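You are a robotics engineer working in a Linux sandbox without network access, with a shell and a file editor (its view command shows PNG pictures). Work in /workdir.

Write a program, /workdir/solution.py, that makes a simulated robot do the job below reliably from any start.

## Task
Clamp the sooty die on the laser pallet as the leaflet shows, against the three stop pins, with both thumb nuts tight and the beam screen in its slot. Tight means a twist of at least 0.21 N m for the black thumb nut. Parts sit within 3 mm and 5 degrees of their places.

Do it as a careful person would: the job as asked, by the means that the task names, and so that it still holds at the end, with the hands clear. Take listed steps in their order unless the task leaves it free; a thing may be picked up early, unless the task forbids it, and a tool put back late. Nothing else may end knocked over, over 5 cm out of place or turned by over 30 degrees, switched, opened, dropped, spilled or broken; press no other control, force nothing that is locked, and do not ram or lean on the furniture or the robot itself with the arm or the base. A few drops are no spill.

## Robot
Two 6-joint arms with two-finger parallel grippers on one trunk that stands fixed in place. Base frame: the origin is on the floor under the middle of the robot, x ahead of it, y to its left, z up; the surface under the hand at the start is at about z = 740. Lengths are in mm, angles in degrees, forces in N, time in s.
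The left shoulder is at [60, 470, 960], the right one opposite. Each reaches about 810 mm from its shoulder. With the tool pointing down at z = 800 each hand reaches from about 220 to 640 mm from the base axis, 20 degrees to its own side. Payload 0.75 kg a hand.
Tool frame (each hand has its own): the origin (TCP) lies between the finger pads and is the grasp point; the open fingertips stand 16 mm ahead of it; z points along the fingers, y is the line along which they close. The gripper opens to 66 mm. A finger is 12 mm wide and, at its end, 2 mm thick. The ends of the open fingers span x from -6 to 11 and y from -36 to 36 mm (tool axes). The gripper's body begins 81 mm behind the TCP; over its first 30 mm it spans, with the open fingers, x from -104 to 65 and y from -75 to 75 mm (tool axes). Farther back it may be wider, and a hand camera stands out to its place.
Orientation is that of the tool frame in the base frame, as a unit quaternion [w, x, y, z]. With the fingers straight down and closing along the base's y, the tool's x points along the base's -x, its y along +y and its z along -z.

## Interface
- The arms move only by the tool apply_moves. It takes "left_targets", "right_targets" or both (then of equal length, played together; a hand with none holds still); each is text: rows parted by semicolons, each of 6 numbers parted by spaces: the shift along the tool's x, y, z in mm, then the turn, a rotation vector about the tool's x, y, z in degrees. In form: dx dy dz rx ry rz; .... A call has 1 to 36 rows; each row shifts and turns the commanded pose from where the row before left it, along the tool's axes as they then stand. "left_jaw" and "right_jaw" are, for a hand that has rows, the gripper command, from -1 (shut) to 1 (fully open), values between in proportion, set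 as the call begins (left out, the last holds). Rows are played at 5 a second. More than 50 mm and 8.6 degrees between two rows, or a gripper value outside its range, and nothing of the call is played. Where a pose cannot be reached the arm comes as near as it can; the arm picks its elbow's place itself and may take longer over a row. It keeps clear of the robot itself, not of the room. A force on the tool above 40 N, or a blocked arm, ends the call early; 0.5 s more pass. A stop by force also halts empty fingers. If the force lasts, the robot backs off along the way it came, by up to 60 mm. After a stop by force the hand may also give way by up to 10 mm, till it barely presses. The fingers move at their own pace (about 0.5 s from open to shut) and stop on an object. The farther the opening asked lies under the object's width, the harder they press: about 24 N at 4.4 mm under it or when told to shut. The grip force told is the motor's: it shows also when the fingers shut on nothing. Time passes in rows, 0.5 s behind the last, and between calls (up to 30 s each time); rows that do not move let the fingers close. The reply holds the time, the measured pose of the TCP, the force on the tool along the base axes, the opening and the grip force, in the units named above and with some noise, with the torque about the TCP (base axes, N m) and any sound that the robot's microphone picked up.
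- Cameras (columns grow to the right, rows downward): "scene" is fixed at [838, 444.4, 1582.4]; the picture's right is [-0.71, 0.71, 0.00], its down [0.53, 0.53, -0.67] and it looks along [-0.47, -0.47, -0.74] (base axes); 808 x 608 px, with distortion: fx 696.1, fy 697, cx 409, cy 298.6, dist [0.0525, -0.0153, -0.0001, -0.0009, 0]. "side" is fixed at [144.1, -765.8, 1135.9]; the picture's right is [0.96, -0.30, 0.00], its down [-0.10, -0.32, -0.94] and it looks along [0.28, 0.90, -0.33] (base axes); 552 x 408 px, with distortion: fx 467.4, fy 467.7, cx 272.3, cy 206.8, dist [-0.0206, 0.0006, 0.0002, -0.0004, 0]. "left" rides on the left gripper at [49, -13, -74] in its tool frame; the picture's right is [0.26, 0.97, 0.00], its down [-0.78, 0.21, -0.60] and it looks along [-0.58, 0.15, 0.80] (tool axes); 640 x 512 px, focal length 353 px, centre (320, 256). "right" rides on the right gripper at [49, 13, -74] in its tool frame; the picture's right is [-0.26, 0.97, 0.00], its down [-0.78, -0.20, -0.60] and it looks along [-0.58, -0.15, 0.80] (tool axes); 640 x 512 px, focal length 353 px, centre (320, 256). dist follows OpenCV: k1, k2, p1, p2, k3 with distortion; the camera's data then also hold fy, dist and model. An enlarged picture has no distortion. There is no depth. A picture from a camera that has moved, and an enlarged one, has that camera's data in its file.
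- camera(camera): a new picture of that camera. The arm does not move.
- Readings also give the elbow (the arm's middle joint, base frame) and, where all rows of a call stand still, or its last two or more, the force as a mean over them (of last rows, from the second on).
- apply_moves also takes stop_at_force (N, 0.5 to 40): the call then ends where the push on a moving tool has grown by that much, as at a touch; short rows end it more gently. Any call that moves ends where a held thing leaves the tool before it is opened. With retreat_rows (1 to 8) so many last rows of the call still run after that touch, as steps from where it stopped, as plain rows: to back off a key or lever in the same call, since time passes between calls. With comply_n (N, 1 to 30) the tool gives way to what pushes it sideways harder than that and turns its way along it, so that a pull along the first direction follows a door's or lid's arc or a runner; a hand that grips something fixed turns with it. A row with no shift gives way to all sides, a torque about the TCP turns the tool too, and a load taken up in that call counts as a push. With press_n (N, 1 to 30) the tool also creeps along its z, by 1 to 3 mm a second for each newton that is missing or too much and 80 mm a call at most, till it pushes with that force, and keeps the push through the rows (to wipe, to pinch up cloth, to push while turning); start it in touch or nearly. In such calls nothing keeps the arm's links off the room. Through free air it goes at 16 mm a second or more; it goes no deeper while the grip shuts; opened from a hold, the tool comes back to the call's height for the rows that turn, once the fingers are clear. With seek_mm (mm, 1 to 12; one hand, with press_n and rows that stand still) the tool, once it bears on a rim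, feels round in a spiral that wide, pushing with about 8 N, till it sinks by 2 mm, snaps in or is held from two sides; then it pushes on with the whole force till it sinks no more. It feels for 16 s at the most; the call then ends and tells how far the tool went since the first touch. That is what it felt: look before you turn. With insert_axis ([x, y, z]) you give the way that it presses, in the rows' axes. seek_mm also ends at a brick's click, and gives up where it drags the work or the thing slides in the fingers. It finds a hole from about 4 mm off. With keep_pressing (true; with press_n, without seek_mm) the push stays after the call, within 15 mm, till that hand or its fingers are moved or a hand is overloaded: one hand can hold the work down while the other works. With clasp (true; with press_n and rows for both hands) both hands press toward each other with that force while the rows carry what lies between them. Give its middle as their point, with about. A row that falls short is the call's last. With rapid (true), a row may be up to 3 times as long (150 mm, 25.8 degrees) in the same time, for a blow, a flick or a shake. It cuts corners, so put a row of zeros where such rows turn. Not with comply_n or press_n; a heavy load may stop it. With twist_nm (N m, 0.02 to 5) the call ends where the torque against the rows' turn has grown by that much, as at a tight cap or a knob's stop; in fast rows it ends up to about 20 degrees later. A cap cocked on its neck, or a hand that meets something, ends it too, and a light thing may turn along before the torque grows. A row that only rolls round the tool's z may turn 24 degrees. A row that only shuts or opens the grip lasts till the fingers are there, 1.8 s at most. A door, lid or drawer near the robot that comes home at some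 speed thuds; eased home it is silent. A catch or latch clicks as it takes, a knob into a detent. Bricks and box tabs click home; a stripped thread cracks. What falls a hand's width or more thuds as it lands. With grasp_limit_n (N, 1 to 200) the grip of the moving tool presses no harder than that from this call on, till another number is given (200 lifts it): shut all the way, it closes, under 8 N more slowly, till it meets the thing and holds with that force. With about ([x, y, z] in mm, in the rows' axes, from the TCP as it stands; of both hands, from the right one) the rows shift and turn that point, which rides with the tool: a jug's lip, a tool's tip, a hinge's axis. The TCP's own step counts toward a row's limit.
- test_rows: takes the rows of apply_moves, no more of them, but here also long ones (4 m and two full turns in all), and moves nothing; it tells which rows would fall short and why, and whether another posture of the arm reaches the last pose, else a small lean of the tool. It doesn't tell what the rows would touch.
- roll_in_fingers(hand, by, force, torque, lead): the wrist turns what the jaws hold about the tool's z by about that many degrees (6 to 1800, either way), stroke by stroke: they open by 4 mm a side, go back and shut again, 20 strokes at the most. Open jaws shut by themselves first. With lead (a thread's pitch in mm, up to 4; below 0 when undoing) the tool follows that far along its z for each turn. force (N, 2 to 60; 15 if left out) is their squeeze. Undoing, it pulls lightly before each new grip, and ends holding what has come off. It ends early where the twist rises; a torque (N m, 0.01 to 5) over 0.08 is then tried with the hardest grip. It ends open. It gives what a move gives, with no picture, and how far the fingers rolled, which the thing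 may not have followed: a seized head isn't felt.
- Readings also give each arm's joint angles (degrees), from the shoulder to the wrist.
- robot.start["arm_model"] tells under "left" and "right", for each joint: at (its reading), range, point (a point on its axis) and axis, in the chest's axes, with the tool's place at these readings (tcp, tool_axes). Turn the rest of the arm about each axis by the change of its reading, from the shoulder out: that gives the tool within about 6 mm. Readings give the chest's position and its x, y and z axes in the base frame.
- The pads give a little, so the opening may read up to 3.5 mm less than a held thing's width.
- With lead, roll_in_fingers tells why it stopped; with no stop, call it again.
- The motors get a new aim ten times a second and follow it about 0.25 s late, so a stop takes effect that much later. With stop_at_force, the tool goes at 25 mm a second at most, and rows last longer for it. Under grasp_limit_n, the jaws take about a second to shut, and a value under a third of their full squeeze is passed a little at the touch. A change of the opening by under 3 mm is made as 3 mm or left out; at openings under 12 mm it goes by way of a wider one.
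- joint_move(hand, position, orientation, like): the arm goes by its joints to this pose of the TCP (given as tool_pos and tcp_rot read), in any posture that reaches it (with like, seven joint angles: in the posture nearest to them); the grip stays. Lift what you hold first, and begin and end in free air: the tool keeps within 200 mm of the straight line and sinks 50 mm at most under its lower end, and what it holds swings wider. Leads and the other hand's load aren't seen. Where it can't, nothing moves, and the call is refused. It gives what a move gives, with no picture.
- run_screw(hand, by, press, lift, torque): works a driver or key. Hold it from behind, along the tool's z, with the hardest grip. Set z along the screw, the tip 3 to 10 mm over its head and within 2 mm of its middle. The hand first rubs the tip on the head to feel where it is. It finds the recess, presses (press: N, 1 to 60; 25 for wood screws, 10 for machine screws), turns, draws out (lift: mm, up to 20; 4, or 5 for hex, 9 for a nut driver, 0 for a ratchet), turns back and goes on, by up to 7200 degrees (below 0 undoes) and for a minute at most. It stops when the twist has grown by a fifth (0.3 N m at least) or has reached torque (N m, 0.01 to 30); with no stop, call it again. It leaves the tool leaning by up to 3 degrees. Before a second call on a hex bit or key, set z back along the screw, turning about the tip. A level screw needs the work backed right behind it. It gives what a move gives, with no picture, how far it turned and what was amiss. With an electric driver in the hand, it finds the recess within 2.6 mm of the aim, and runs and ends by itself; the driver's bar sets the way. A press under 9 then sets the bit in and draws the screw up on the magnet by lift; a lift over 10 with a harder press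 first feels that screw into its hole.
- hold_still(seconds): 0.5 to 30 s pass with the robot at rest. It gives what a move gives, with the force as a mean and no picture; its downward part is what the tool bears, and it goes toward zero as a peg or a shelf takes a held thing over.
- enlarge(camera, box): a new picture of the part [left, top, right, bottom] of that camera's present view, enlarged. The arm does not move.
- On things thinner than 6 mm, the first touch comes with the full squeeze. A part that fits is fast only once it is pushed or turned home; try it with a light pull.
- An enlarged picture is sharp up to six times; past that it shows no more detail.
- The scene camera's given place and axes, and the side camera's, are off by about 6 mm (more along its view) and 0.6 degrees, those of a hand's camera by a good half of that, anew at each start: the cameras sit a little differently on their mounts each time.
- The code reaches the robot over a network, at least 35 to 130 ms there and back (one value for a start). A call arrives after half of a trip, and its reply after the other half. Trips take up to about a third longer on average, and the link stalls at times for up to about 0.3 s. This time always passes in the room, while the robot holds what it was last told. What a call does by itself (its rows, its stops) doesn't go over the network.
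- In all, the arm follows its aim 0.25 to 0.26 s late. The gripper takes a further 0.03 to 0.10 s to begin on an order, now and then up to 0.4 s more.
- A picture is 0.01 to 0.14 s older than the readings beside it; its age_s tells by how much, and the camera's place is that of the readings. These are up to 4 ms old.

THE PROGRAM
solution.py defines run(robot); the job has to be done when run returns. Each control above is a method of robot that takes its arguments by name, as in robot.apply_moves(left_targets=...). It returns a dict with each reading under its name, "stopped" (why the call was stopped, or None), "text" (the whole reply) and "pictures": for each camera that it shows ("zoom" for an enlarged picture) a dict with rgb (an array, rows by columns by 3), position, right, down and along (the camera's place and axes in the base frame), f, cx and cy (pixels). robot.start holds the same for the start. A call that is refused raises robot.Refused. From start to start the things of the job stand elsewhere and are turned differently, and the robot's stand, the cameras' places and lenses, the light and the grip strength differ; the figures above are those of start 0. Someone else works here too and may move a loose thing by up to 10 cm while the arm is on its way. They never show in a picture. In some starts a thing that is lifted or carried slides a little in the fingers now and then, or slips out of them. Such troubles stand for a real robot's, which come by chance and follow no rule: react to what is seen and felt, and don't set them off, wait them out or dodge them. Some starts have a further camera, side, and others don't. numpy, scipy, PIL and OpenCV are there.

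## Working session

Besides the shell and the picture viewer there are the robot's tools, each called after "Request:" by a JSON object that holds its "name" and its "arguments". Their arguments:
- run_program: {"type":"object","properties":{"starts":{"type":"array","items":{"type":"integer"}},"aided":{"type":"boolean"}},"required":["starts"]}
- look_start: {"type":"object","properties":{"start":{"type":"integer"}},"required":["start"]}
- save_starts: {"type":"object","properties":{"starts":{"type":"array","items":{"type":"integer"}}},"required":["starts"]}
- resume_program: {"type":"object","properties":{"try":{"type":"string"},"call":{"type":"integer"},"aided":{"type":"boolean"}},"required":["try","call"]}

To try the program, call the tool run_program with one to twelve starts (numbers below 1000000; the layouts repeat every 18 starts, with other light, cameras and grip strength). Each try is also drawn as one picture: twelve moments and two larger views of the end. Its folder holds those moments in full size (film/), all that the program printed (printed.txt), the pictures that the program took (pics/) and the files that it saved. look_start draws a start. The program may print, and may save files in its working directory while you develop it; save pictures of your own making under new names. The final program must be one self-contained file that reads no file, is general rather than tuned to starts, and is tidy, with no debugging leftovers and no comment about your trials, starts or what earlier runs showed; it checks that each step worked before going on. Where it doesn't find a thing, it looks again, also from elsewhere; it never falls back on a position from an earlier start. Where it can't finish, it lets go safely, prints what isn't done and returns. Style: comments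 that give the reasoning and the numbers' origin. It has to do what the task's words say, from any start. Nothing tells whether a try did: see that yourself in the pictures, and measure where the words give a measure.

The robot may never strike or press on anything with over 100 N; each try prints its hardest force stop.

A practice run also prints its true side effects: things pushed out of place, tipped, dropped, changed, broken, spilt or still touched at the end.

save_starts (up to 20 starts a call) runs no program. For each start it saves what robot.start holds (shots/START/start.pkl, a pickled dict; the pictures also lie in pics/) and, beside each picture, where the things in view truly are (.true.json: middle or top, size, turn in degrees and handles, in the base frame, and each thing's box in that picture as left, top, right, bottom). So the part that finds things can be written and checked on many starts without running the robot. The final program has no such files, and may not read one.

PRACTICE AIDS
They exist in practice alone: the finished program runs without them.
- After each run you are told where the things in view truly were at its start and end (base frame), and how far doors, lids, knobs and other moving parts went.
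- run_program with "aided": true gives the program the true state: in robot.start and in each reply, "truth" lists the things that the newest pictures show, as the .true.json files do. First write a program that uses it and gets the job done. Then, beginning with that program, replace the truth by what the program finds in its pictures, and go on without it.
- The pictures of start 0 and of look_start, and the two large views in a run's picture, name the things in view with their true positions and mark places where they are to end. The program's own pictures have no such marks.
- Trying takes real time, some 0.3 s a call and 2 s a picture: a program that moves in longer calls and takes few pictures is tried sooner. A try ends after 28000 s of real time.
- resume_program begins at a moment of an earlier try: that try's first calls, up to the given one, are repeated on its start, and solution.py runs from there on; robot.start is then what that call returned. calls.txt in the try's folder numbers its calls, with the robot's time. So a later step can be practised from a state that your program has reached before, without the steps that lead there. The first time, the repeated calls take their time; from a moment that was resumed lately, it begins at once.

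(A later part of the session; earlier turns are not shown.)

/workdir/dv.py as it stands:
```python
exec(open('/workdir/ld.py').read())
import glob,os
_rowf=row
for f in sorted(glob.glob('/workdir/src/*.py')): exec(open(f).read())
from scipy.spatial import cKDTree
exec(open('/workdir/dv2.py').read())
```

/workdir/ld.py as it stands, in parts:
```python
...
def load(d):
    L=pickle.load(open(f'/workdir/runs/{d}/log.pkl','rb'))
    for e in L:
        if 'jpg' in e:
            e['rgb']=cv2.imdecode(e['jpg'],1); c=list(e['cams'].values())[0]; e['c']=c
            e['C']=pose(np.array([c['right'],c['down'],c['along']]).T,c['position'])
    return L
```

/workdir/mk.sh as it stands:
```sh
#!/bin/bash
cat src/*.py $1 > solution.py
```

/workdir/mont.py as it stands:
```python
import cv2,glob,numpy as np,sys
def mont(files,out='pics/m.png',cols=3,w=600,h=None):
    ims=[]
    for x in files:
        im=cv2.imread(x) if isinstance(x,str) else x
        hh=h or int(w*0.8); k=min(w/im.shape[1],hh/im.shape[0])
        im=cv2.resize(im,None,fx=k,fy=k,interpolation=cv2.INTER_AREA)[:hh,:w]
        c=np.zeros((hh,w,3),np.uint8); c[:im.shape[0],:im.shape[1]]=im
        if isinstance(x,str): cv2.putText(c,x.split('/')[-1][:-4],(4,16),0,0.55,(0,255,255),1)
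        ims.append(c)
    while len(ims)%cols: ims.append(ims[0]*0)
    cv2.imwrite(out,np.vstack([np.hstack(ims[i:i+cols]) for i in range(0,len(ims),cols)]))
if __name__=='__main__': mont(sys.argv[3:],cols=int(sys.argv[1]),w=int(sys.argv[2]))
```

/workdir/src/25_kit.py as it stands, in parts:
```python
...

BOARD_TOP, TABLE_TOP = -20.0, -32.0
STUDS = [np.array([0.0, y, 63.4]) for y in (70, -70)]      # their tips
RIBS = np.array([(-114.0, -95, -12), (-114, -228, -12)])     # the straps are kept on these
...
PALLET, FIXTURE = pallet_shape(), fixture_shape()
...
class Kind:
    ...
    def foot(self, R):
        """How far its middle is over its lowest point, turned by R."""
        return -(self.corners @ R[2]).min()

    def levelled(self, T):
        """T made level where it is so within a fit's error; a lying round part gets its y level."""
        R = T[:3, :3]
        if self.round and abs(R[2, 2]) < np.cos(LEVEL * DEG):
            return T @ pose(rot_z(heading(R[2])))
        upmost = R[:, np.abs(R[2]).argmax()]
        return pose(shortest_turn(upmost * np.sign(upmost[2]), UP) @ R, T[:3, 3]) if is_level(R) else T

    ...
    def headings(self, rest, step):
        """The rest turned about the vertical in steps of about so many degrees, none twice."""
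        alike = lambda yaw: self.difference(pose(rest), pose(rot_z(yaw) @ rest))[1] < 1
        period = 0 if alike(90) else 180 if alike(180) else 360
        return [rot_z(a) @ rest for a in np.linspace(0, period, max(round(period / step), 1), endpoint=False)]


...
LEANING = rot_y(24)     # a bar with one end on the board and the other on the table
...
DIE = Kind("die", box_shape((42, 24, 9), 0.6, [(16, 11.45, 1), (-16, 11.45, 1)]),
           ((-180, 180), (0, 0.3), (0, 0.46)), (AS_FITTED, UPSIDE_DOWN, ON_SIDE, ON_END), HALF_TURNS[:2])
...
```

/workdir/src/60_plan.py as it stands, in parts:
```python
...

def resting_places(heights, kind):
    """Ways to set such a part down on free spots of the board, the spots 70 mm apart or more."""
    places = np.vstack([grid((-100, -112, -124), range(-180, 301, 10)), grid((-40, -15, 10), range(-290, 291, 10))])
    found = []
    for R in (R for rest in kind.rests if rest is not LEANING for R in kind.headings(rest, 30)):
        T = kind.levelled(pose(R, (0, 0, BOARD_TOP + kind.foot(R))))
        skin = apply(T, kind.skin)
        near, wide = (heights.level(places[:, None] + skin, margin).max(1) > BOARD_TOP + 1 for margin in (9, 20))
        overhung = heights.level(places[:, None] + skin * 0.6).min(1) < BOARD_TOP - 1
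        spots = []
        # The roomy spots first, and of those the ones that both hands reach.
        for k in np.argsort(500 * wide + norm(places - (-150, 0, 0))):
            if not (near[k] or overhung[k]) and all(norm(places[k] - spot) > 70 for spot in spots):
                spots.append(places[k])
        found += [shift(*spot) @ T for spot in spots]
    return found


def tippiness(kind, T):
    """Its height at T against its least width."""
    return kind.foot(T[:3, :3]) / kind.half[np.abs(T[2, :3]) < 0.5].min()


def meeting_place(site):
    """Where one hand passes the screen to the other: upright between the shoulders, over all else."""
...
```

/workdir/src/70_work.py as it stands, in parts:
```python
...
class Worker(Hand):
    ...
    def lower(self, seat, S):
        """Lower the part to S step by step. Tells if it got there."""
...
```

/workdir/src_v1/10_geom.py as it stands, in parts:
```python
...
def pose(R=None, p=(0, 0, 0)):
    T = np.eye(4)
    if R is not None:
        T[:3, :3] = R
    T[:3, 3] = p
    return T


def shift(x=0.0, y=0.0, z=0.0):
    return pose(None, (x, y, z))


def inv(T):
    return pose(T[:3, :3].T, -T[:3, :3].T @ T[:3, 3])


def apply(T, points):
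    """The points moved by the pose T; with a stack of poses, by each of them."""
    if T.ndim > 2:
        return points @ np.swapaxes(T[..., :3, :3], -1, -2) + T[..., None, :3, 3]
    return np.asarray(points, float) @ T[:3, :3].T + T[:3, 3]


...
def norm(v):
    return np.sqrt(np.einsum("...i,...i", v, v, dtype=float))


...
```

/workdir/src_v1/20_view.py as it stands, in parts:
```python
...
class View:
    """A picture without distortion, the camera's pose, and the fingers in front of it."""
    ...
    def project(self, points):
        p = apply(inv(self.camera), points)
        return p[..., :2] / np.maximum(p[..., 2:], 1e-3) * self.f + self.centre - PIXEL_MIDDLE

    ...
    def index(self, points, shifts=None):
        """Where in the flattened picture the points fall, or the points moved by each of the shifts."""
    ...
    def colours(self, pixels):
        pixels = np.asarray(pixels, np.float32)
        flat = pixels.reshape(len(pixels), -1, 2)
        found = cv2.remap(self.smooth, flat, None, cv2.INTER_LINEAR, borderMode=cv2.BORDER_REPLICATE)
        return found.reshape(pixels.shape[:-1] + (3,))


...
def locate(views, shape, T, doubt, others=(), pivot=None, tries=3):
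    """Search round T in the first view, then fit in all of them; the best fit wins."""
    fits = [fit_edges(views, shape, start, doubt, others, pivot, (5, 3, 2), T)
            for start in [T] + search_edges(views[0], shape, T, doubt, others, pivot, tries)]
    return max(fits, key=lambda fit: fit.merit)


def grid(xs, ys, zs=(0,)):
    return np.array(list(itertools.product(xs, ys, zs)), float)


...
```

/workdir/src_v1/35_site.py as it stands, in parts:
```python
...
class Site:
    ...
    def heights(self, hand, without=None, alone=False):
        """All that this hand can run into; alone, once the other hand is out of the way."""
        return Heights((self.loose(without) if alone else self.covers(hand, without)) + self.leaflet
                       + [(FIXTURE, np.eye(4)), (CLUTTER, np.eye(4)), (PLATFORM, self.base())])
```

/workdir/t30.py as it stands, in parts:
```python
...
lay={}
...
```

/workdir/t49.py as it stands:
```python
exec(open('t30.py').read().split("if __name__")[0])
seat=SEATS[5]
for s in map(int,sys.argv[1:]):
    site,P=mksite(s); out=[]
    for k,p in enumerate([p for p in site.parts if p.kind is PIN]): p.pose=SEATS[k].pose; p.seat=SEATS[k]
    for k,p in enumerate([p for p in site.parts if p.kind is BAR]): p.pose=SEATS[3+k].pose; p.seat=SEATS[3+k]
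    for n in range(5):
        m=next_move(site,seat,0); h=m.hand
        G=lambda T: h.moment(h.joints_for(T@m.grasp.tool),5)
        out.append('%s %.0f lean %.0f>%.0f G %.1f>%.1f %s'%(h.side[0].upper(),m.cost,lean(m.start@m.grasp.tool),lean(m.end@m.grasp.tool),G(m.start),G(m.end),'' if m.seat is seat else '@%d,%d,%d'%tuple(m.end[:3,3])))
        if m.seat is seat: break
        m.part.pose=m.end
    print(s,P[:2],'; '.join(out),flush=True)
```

```bash
cd /workdir; ls shots/15 shots/15/pics; python mont.py 2 800 shots/15/pics/*scene.png shots/15/pics/*left.png shots/15/pics/*right.png shots/5/pics/*scene.png; python - <<'E'
import json,glob
for s in (15,5,12):
    f=glob.glob(f'/workdir/shots/{s}/pics/*scene.true.json')[0]
    d=json.load(open(f))
    for t in (d if isinstance(d,list) else d.get('things',d)):
        if 'table' in str(t).lower() or 'board' in str(t).lower() or 'bench' in str(t).lower(): print(s,t)
E
```

```text
shots/15:
pics
start.pkl

shots/15/pics:
000_left.json
000_left.png
000_left.true.json
000_right.json
000_right.png
000_right.true.json
000_scene.json
000_scene.png
000_scene.true.json
000_side.json
000_side.png
000_side.true.json
15 {'name': 'cream kit board', 'centre': [482.0, 80.0, 754.0], 'size': [640.0, 235.0, 28.0], 'yaw': -90.0, 'tilt': 0, 'foot_top_z': [740.0, 768.0], 'box': [223, 194, 518, 480]}
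5 {'name': 'cream kit board', 'centre': [382.0, 80.0, 754.0], 'size': [640.0, 235.0, 28.0], 'yaw': -90.0, 'tilt': 0, 'foot_top_z': [740.0, 768.0], 'box': [256, 211, 667, 535]}
12 {'name': 'cream kit board', 'centre': [482.0, 30.0, 754.0], 'size': [640.0, 235.0, 28.0], 'yaw': -90.0, 'tilt': 0, 'foot_top_z': [740.0, 768.0], 'box': [212, 172, 543, 512]}
```

View /workdir/pics/m.png

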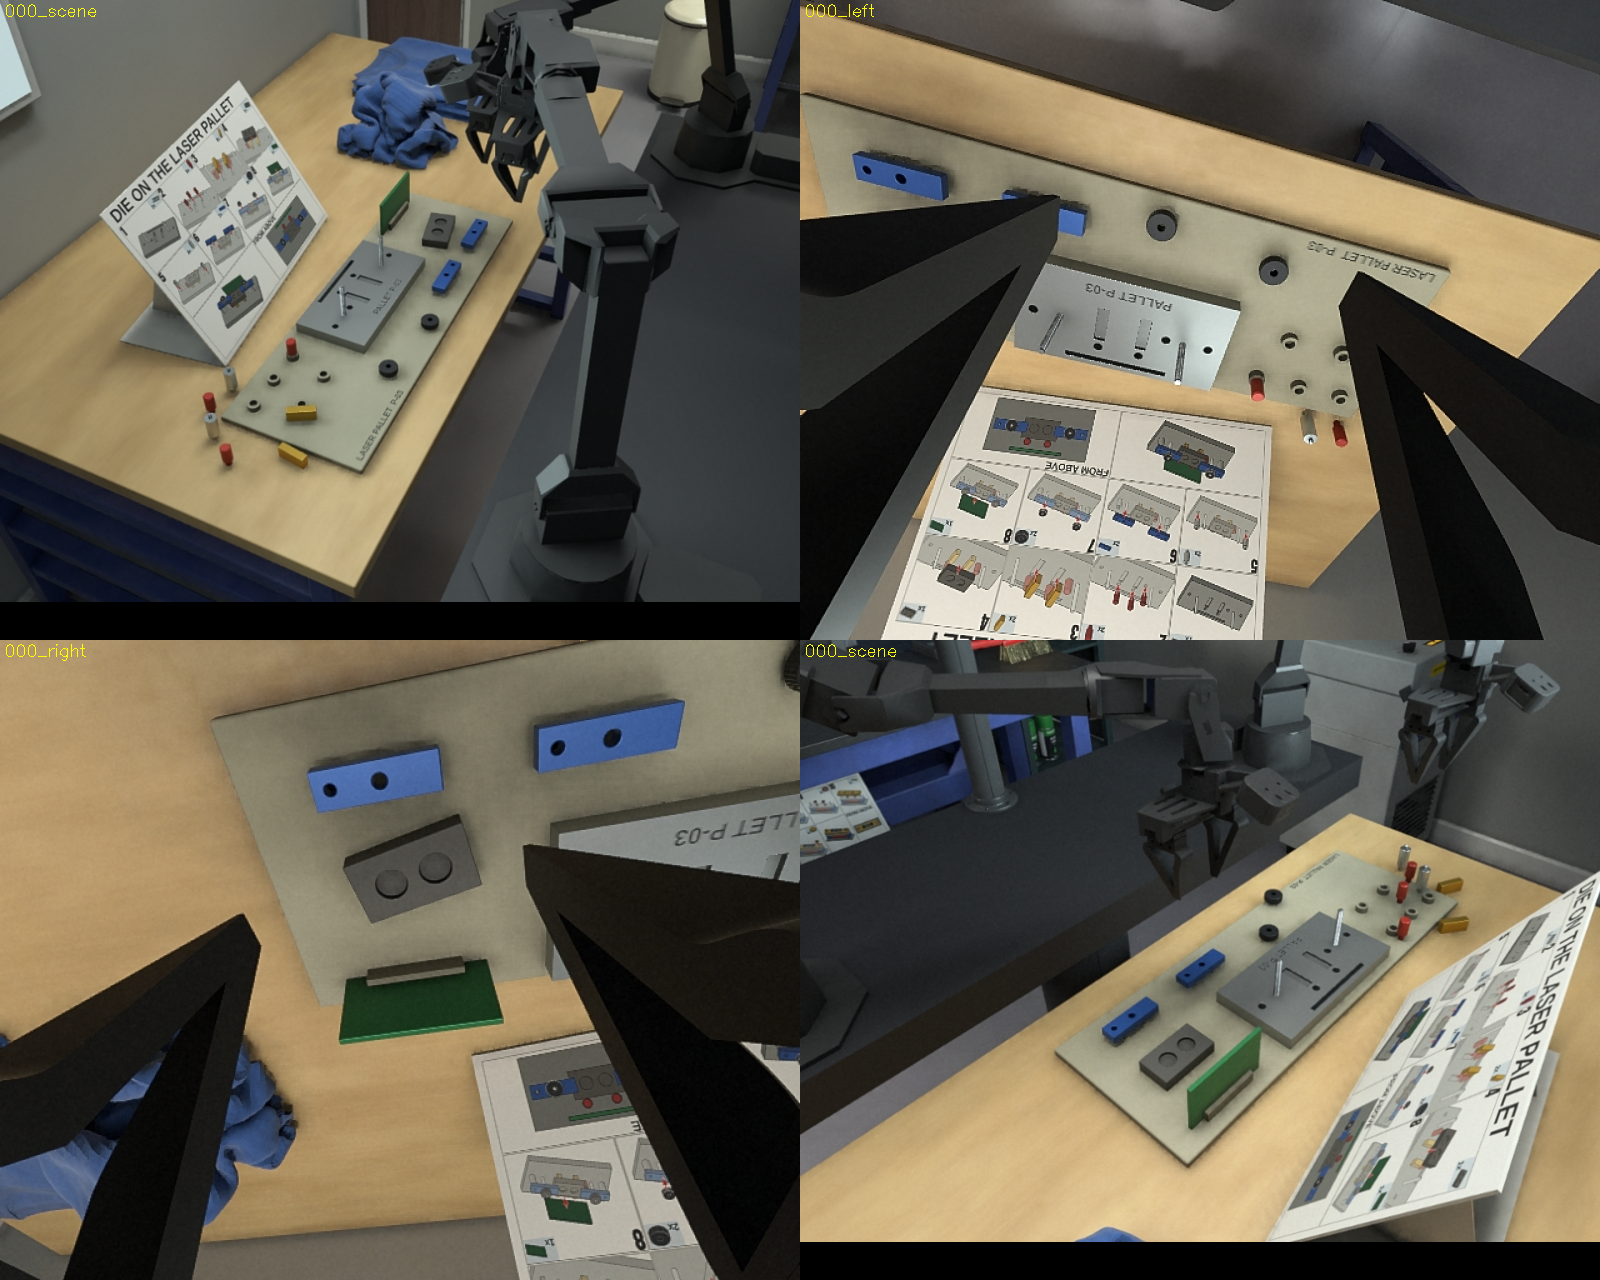

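```bash
cd /workdir; cat dv2.py | head -40; cat > t51.py <<'E'
exec(open('t30.py').read().split("if __name__")[0])
import pickle
for s in range(18):
    st=pickle.load(open(f'shots/{s}/start.pkl','rb'))
    P=[c for n,c,y,t in lay[s] if n=='laser pallet'][0].copy(); P[2]=772
    v=View(st['pictures']['scene']); v.camera=shift(*-P)@v.stated
    fit=locate([v],FIXTURE,np.eye(4),(10,10,10,1,1,1))
    v.camera=inv(fit.pose)@v.camera
    out=[]
    for y in (-250,-100,50,200,330):
        xs=np.arange(-170,-330,-1.0); pts=np.c_[xs,0*xs+y,0*xs-32]
        c=v.colours(v.project(pts)[None])[0]
        d=norm(c-c[10:20].mean(0)); k=np.argmax((d>30)&(xs<-190))
        out.append(int(xs[k]))
    print(s,P[:2],'%.2f'%fit.share,out)
E
python t51.py
```

```text
def mkview(e):
    p=dict(e['c']); p['rgb']=e['rgb']; return View(p)
def draw(view,items,others=(),k=1,im=None):
    if im is None: im=cv2.resize(view.rgb[:,:,::-1],None,fx=k,fy=k,interpolation=cv2.INTER_CUBIC).copy()
    for sh,T in items:
        pts,n=visible_edges(view,sh,T,others)
        if not len(pts): continue
        px=view.project(pts); o,_=edge_peaks(view,px,n,3); good=np.abs(o).min(1)<1
        for u,g in zip(px,good): cv2.circle(im,tuple(np.rint((u+.5)*k-.5).astype(int).tolist()),1 if k>1 else 0,(0,255,0) if g else (255,0,255),-1)
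    return im
def bundle(factory,params,free,obs,iters=3,doubt=(3,3,3,2,2,2),reaches=(4,2,2),prior=1.0,R=3,gate=1.5):
    """obs: list of [views, T, others]; refines params and poses"""
    params=dict(params)
    for it in range(iters):
        sh=factory(**params); shs=[factory(**{**params,k:params[k]+0.02}) for k in free]
        H=np.eye(len(free))/prior**2; g=np.zeros(len(free)); rs=[]
        for o in obs:
            views,T,others=o[:3]; dbt=o[3] if len(o)>3 else doubt
            f=fit_edges(views,sh,T,dbt,others,reaches=reaches); o[1]=T=f.pose; A=[];B=[];r=[]
            for v in views:
                pts,n=visible_edges(v,sh,T,others)
                if len(pts)<5: continue
                px=v.project(pts); off,st=edge_peaks(v,px,n,R); k=np.abs(off).argmin(1); off=off[np.arange(len(k)),k]; ok=np.abs(off)<gate
                pts,n,px,off=pts[ok],n[ok],px[ok],off[ok]
                if len(pts)<5: continue
                eye=apply(inv(T),v.camera[:3,3]); loc=apply(inv(T),pts); cols=[]
                for s2 in shs:
                    p2,_=s2.outline(eye); dd,j=cKDTree(p2).query(loc); cols.append(((v.project(apply(T,p2[j]))-px)*n).sum(1)/0.02*(dd<0.06))
                A.append(np.einsum('ni,nij->nj',n,pixel_jacobian(v,pts,T))); B.append(np.array(cols).T); r.append(off)
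            if not A: continue
            A,B,r=np.vstack(A),np.vstack(B),np.concatenate(r); w=1/np.sqrt(1+(r/(gate/4))**2)/np.sqrt(8)/.5; rs.append(r)
            A,B,r=A*w[:,None],B*w[:,None],r*w; Hi=np.linalg.inv(A.T@A+np.diag(np.array(dbt,float)**-2))
            H+=B.T@B-B.T@A@Hi@A.T@B; g+=B.T@r-B.T@A@Hi@A.T@r
        d=np.linalg.solve(H,g)
        for k,x in zip(free,d): params[k]+=x
        r=np.concatenate(rs)
    print('rms %.3f n %d'%(r.std(),len(r)),{k:round(float(params[k]),2) for k in free})
    print('sd',np.sqrt(np.diag(np.linalg.inv(H))).round(2))
    return params
MN={'left':pose(rot_vec([-31.06,-24.0,72.35]),[49,-13,-74]),'right':pose(rot_vec([-25.72,-33.28,100.83]),[49,13,-74])}
0 [424.  30.] 0.88 [-226, -226, -225, -225, -225]
1 [474.  80.] 0.86 [-225, -225, -226, -226, -225]
2 [474. -20.] 0.84 [-219, -225, -226, -226, -226]
3 [424.  80.] 0.67 [-225, -225, -225, -225, -224]
4 [474.  80.] 0.78 [-227, -227, -227, -226, -226]
5 [424.  80.] 0.85 [-225, -225, -224, -223, -224]
6 [474.  80.] 0.84 [-227, -227, -227, -226, -225]
7 [474.  30.] 0.81 [-207, -226, -208, -226, -226]
8 [424. 130.] 0.70 [-191, -191, -191, -254, -191]
9 [424.  30.] 0.87 [-224, -224, -224, -223, -222]
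10 [474.  80.] 0.83 [-226, -227, -226, -226, -226]
11 [474.  30.] 0.88 [-226, -226, -227, -226, -226]
12 [524.  30.] 0.79 [-226, -226, -200, -191, -170]
13 [424.  80.] 0.88 [-196, -226, -225, -225, -225]
14 [424. 130.] 0.86 [-225, -226, -192, -233, -225]
15 [524.  80.] 0.84 [-221, -226, -225, -225, -225]
16 [474.  80.] 0.89 [-228, -228, -226, -226, -226]
17 [424. -70.] 0.83 [-225, -225, -225, -224, -224]
```

```bash
cd /workdir; python - <<'E'
s=open('src/60_plan.py').read()
old=s[s.index('def resting_places'):s.index('def tippiness')]
new='''def resting_places(heights, kind):
    """Ways to set such a part down on free spots, the spots 70 mm apart or more."""
    places = np.vstack([grid((-100, -112, -124), range(-180, 301, 10), [BOARD_TOP]),
                        grid((-40, -15, 10), range(-290, 291, 10), [BOARD_TOP])])
    if kind is DIE:
        # Where the nuts leave it no room on the board, it fits on the table's strip in front of that.
        places = np.vstack([places, grid([TABLE_FRONT + 24], range(-150, 151, 10), [TABLE_TOP])])
    found = []
    for R in (R for rest in kind.rests if rest is not LEANING for R in kind.headings(rest, 30)):
        T = kind.levelled(pose(R, (0, 0, kind.foot(R))))
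        skin, level = apply(T, kind.skin), places[:, 2]
        near, wide = (heights.level(places[:, None] + skin, margin).max(1) > level + 1 for margin in (9, 20))
        base = places[:, None] + skin * 0.6
        overhung = (heights.level(base).min(1) < level - 1) | (base[..., 0].min(1) < TABLE_FRONT + 8)
        spots = []
        # The roomy spots first, and of those the ones that both hands reach.
        for k in np.argsort(100 * wide + norm(places - (-150, 0, 0))):
            if not (near[k] or overhung[k]) and all(norm(places[k] - spot) > 70 for spot in spots):
                spots.append(places[k])
        found += [shift(*spot) @ T for spot in spots]
    return found


'''
s=s.replace(old,new)
open('src/60_plan.py','w').write(s)
s=open('src/25_kit.py').read()
s=s.replace("BOARD_TOP, TABLE_TOP = -20.0, -32.0\n","BOARD_TOP, TABLE_TOP, TABLE_FRONT = -20.0, -32.0, -225.0\n")
open('src/25_kit.py','w').write(s)
E
(python t49.py 0 1 2 3 4 5 6 7 8 > o1.txt 2>&1 &) ; python t49.py 9 10 11 12 13 14 15 16 17 > o2.txt 2>&1; sleep 5; cat o1.txt o2.txt
```

```text
0 [424.  30.] R 2 lean 20>20 G 9.5>13.0 
1 [474.  80.] R 12 lean 40>40 G 11.6>13.9 
2 [474. -20.] R 3 lean 20>20 G 8.6>12.9 
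3 [424.  80.] R 7 lean 10>10 G 9.9>12.7 @-124,-10,-11; L 0 lean 0>0 G 10.4>11.7 
4 [474.  80.] R 8 lean 20>20 G 11.8>13.0 @-124,0,-11; L 1 lean 0>0 G 10.7>12.5 
5 [424.  80.] R 12 lean 0>0 G 10.2>10.0 @-40,-240,-11; R 6 lean 30>30 G 9.1>13.5 
6 [474.  80.] R 19 lean 20>20 G 10.3>10.1 @-40,-240,-11; R 12 lean 40>40 G 9.6>13.9 
7 [474.  30.] R 8 lean 10>10 G 10.1>12.3 @-124,0,-11; L 2 lean 10>10 G 11.7>13.0 
8 [424. 130.] R 10 lean 0>0 G 11.0>11.8 @-40,-180,-11; L 4 lean 30>30 G 12.4>10.1 
9 [424.  30.] R 2 lean 20>20 G 9.1>13.0 
10 [474.  80.] R 14 lean 40>40 G 10.3>13.9 
11 [474.  30.] R 6 lean 30>30 G 8.9>13.4 
12 [524.  30.] R 10 lean 0>0 G 10.8>11.5 @-201,-60,-23; L 4 lean 30>30 G 11.4>13.3 
13 [424.  80.] R 12 lean 0>0 G 10.2>10.0 @-40,-240,-11; R 6 lean 30>30 G 9.1>13.5 
14 [424. 130.] R 10 lean 0>0 G 11.0>11.8 @-40,-180,-11; L 4 lean 30>30 G 12.4>10.1 
15 [524.  80.] R 8 lean 0>0 G 11.9>12.1 @-201,-80,-23; L 2 lean 20>20 G 11.2>12.8 
16 [474.  80.] R 10 lean 20>20 G 11.8>13.2 @-124,-10,-11; L 1 lean 0>0 G 11.0>12.5 
17 [424. -70.] R 1 lean 20>20 G 9.3>11.3 
```

```bash
cd /workdir; ./mk.sh; cat > lint.py <<'E'
import ast,builtins,sys,symtable
src=open('solution.py').read(); ns={}; exec(compile(src,'s','exec'),ns)
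def walk(t):
    for s in t.get_symbols():
        if s.is_global() and s.is_referenced() and s.get_name() not in ns and not hasattr(builtins,s.get_name()): print('undefined',s.get_name(),'in',t.get_name())
    for c in t.get_children(): walk(c)
walk(symtable.symtable(src,'s','exec'))
tree=ast.parse(src)
defs={n.name for n in ast.walk(tree) if isinstance(n,(ast.FunctionDef,ast.ClassDef))}
stores={n.attr for n in ast.walk(tree) if isinstance(n,ast.Attribute) and isinstance(n.ctx,ast.Store)}|{n.id for n in ast.walk(tree) if isinstance(n,ast.Name) and isinstance(n.ctx,ast.Store)}
loads={n.attr for n in ast.walk(tree) if isinstance(n,ast.Attribute) and isinstance(n.ctx,ast.Load)}
import numpy as np,cv2,itertools
from scipy.spatial.transform import Rotation
known=set(dir(np))|set(dir(np.ndarray))|set(dir(cv2))|set(dir(list))|set(dir(dict))|set(dir(str))|set(dir(Rotation))|set(dir(itertools))|set(dir(np.linalg))
print('attrs?',sorted(loads-defs-stores-known))
names={n.id for n in ast.walk(tree) if isinstance(n,ast.Name) and isinstance(n.ctx,ast.Load)}|loads
print('unused',sorted((defs|{k for k in ns if k.isupper()})-names))
print('long',[i+1 for i,l in enumerate(src.split('\n')) if len(l)>120])
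E
python lint.py
```

```text
undefined y in top
undefined side in top
undefined face in top
undefined dx in top
undefined r in top
undefined x in top
undefined z in top
undefined solid in top
undefined spacing in top
undefined way in top
undefined grasp in top
attrs? ['BytesIO', 'Pickler', 'Unpickler', '__module__', 'apply_moves', 'cached_property', 'default_rng', 'enlarge', 'equations', 'joint_move', 'normal', 'process_time', 'simplices', 'time']
unused ['__getattr__', '__str__', 'persistent_id', 'persistent_load', 'restore']
long [16, 37, 564, 951, 1631, 1734, 1879, 1939]
```

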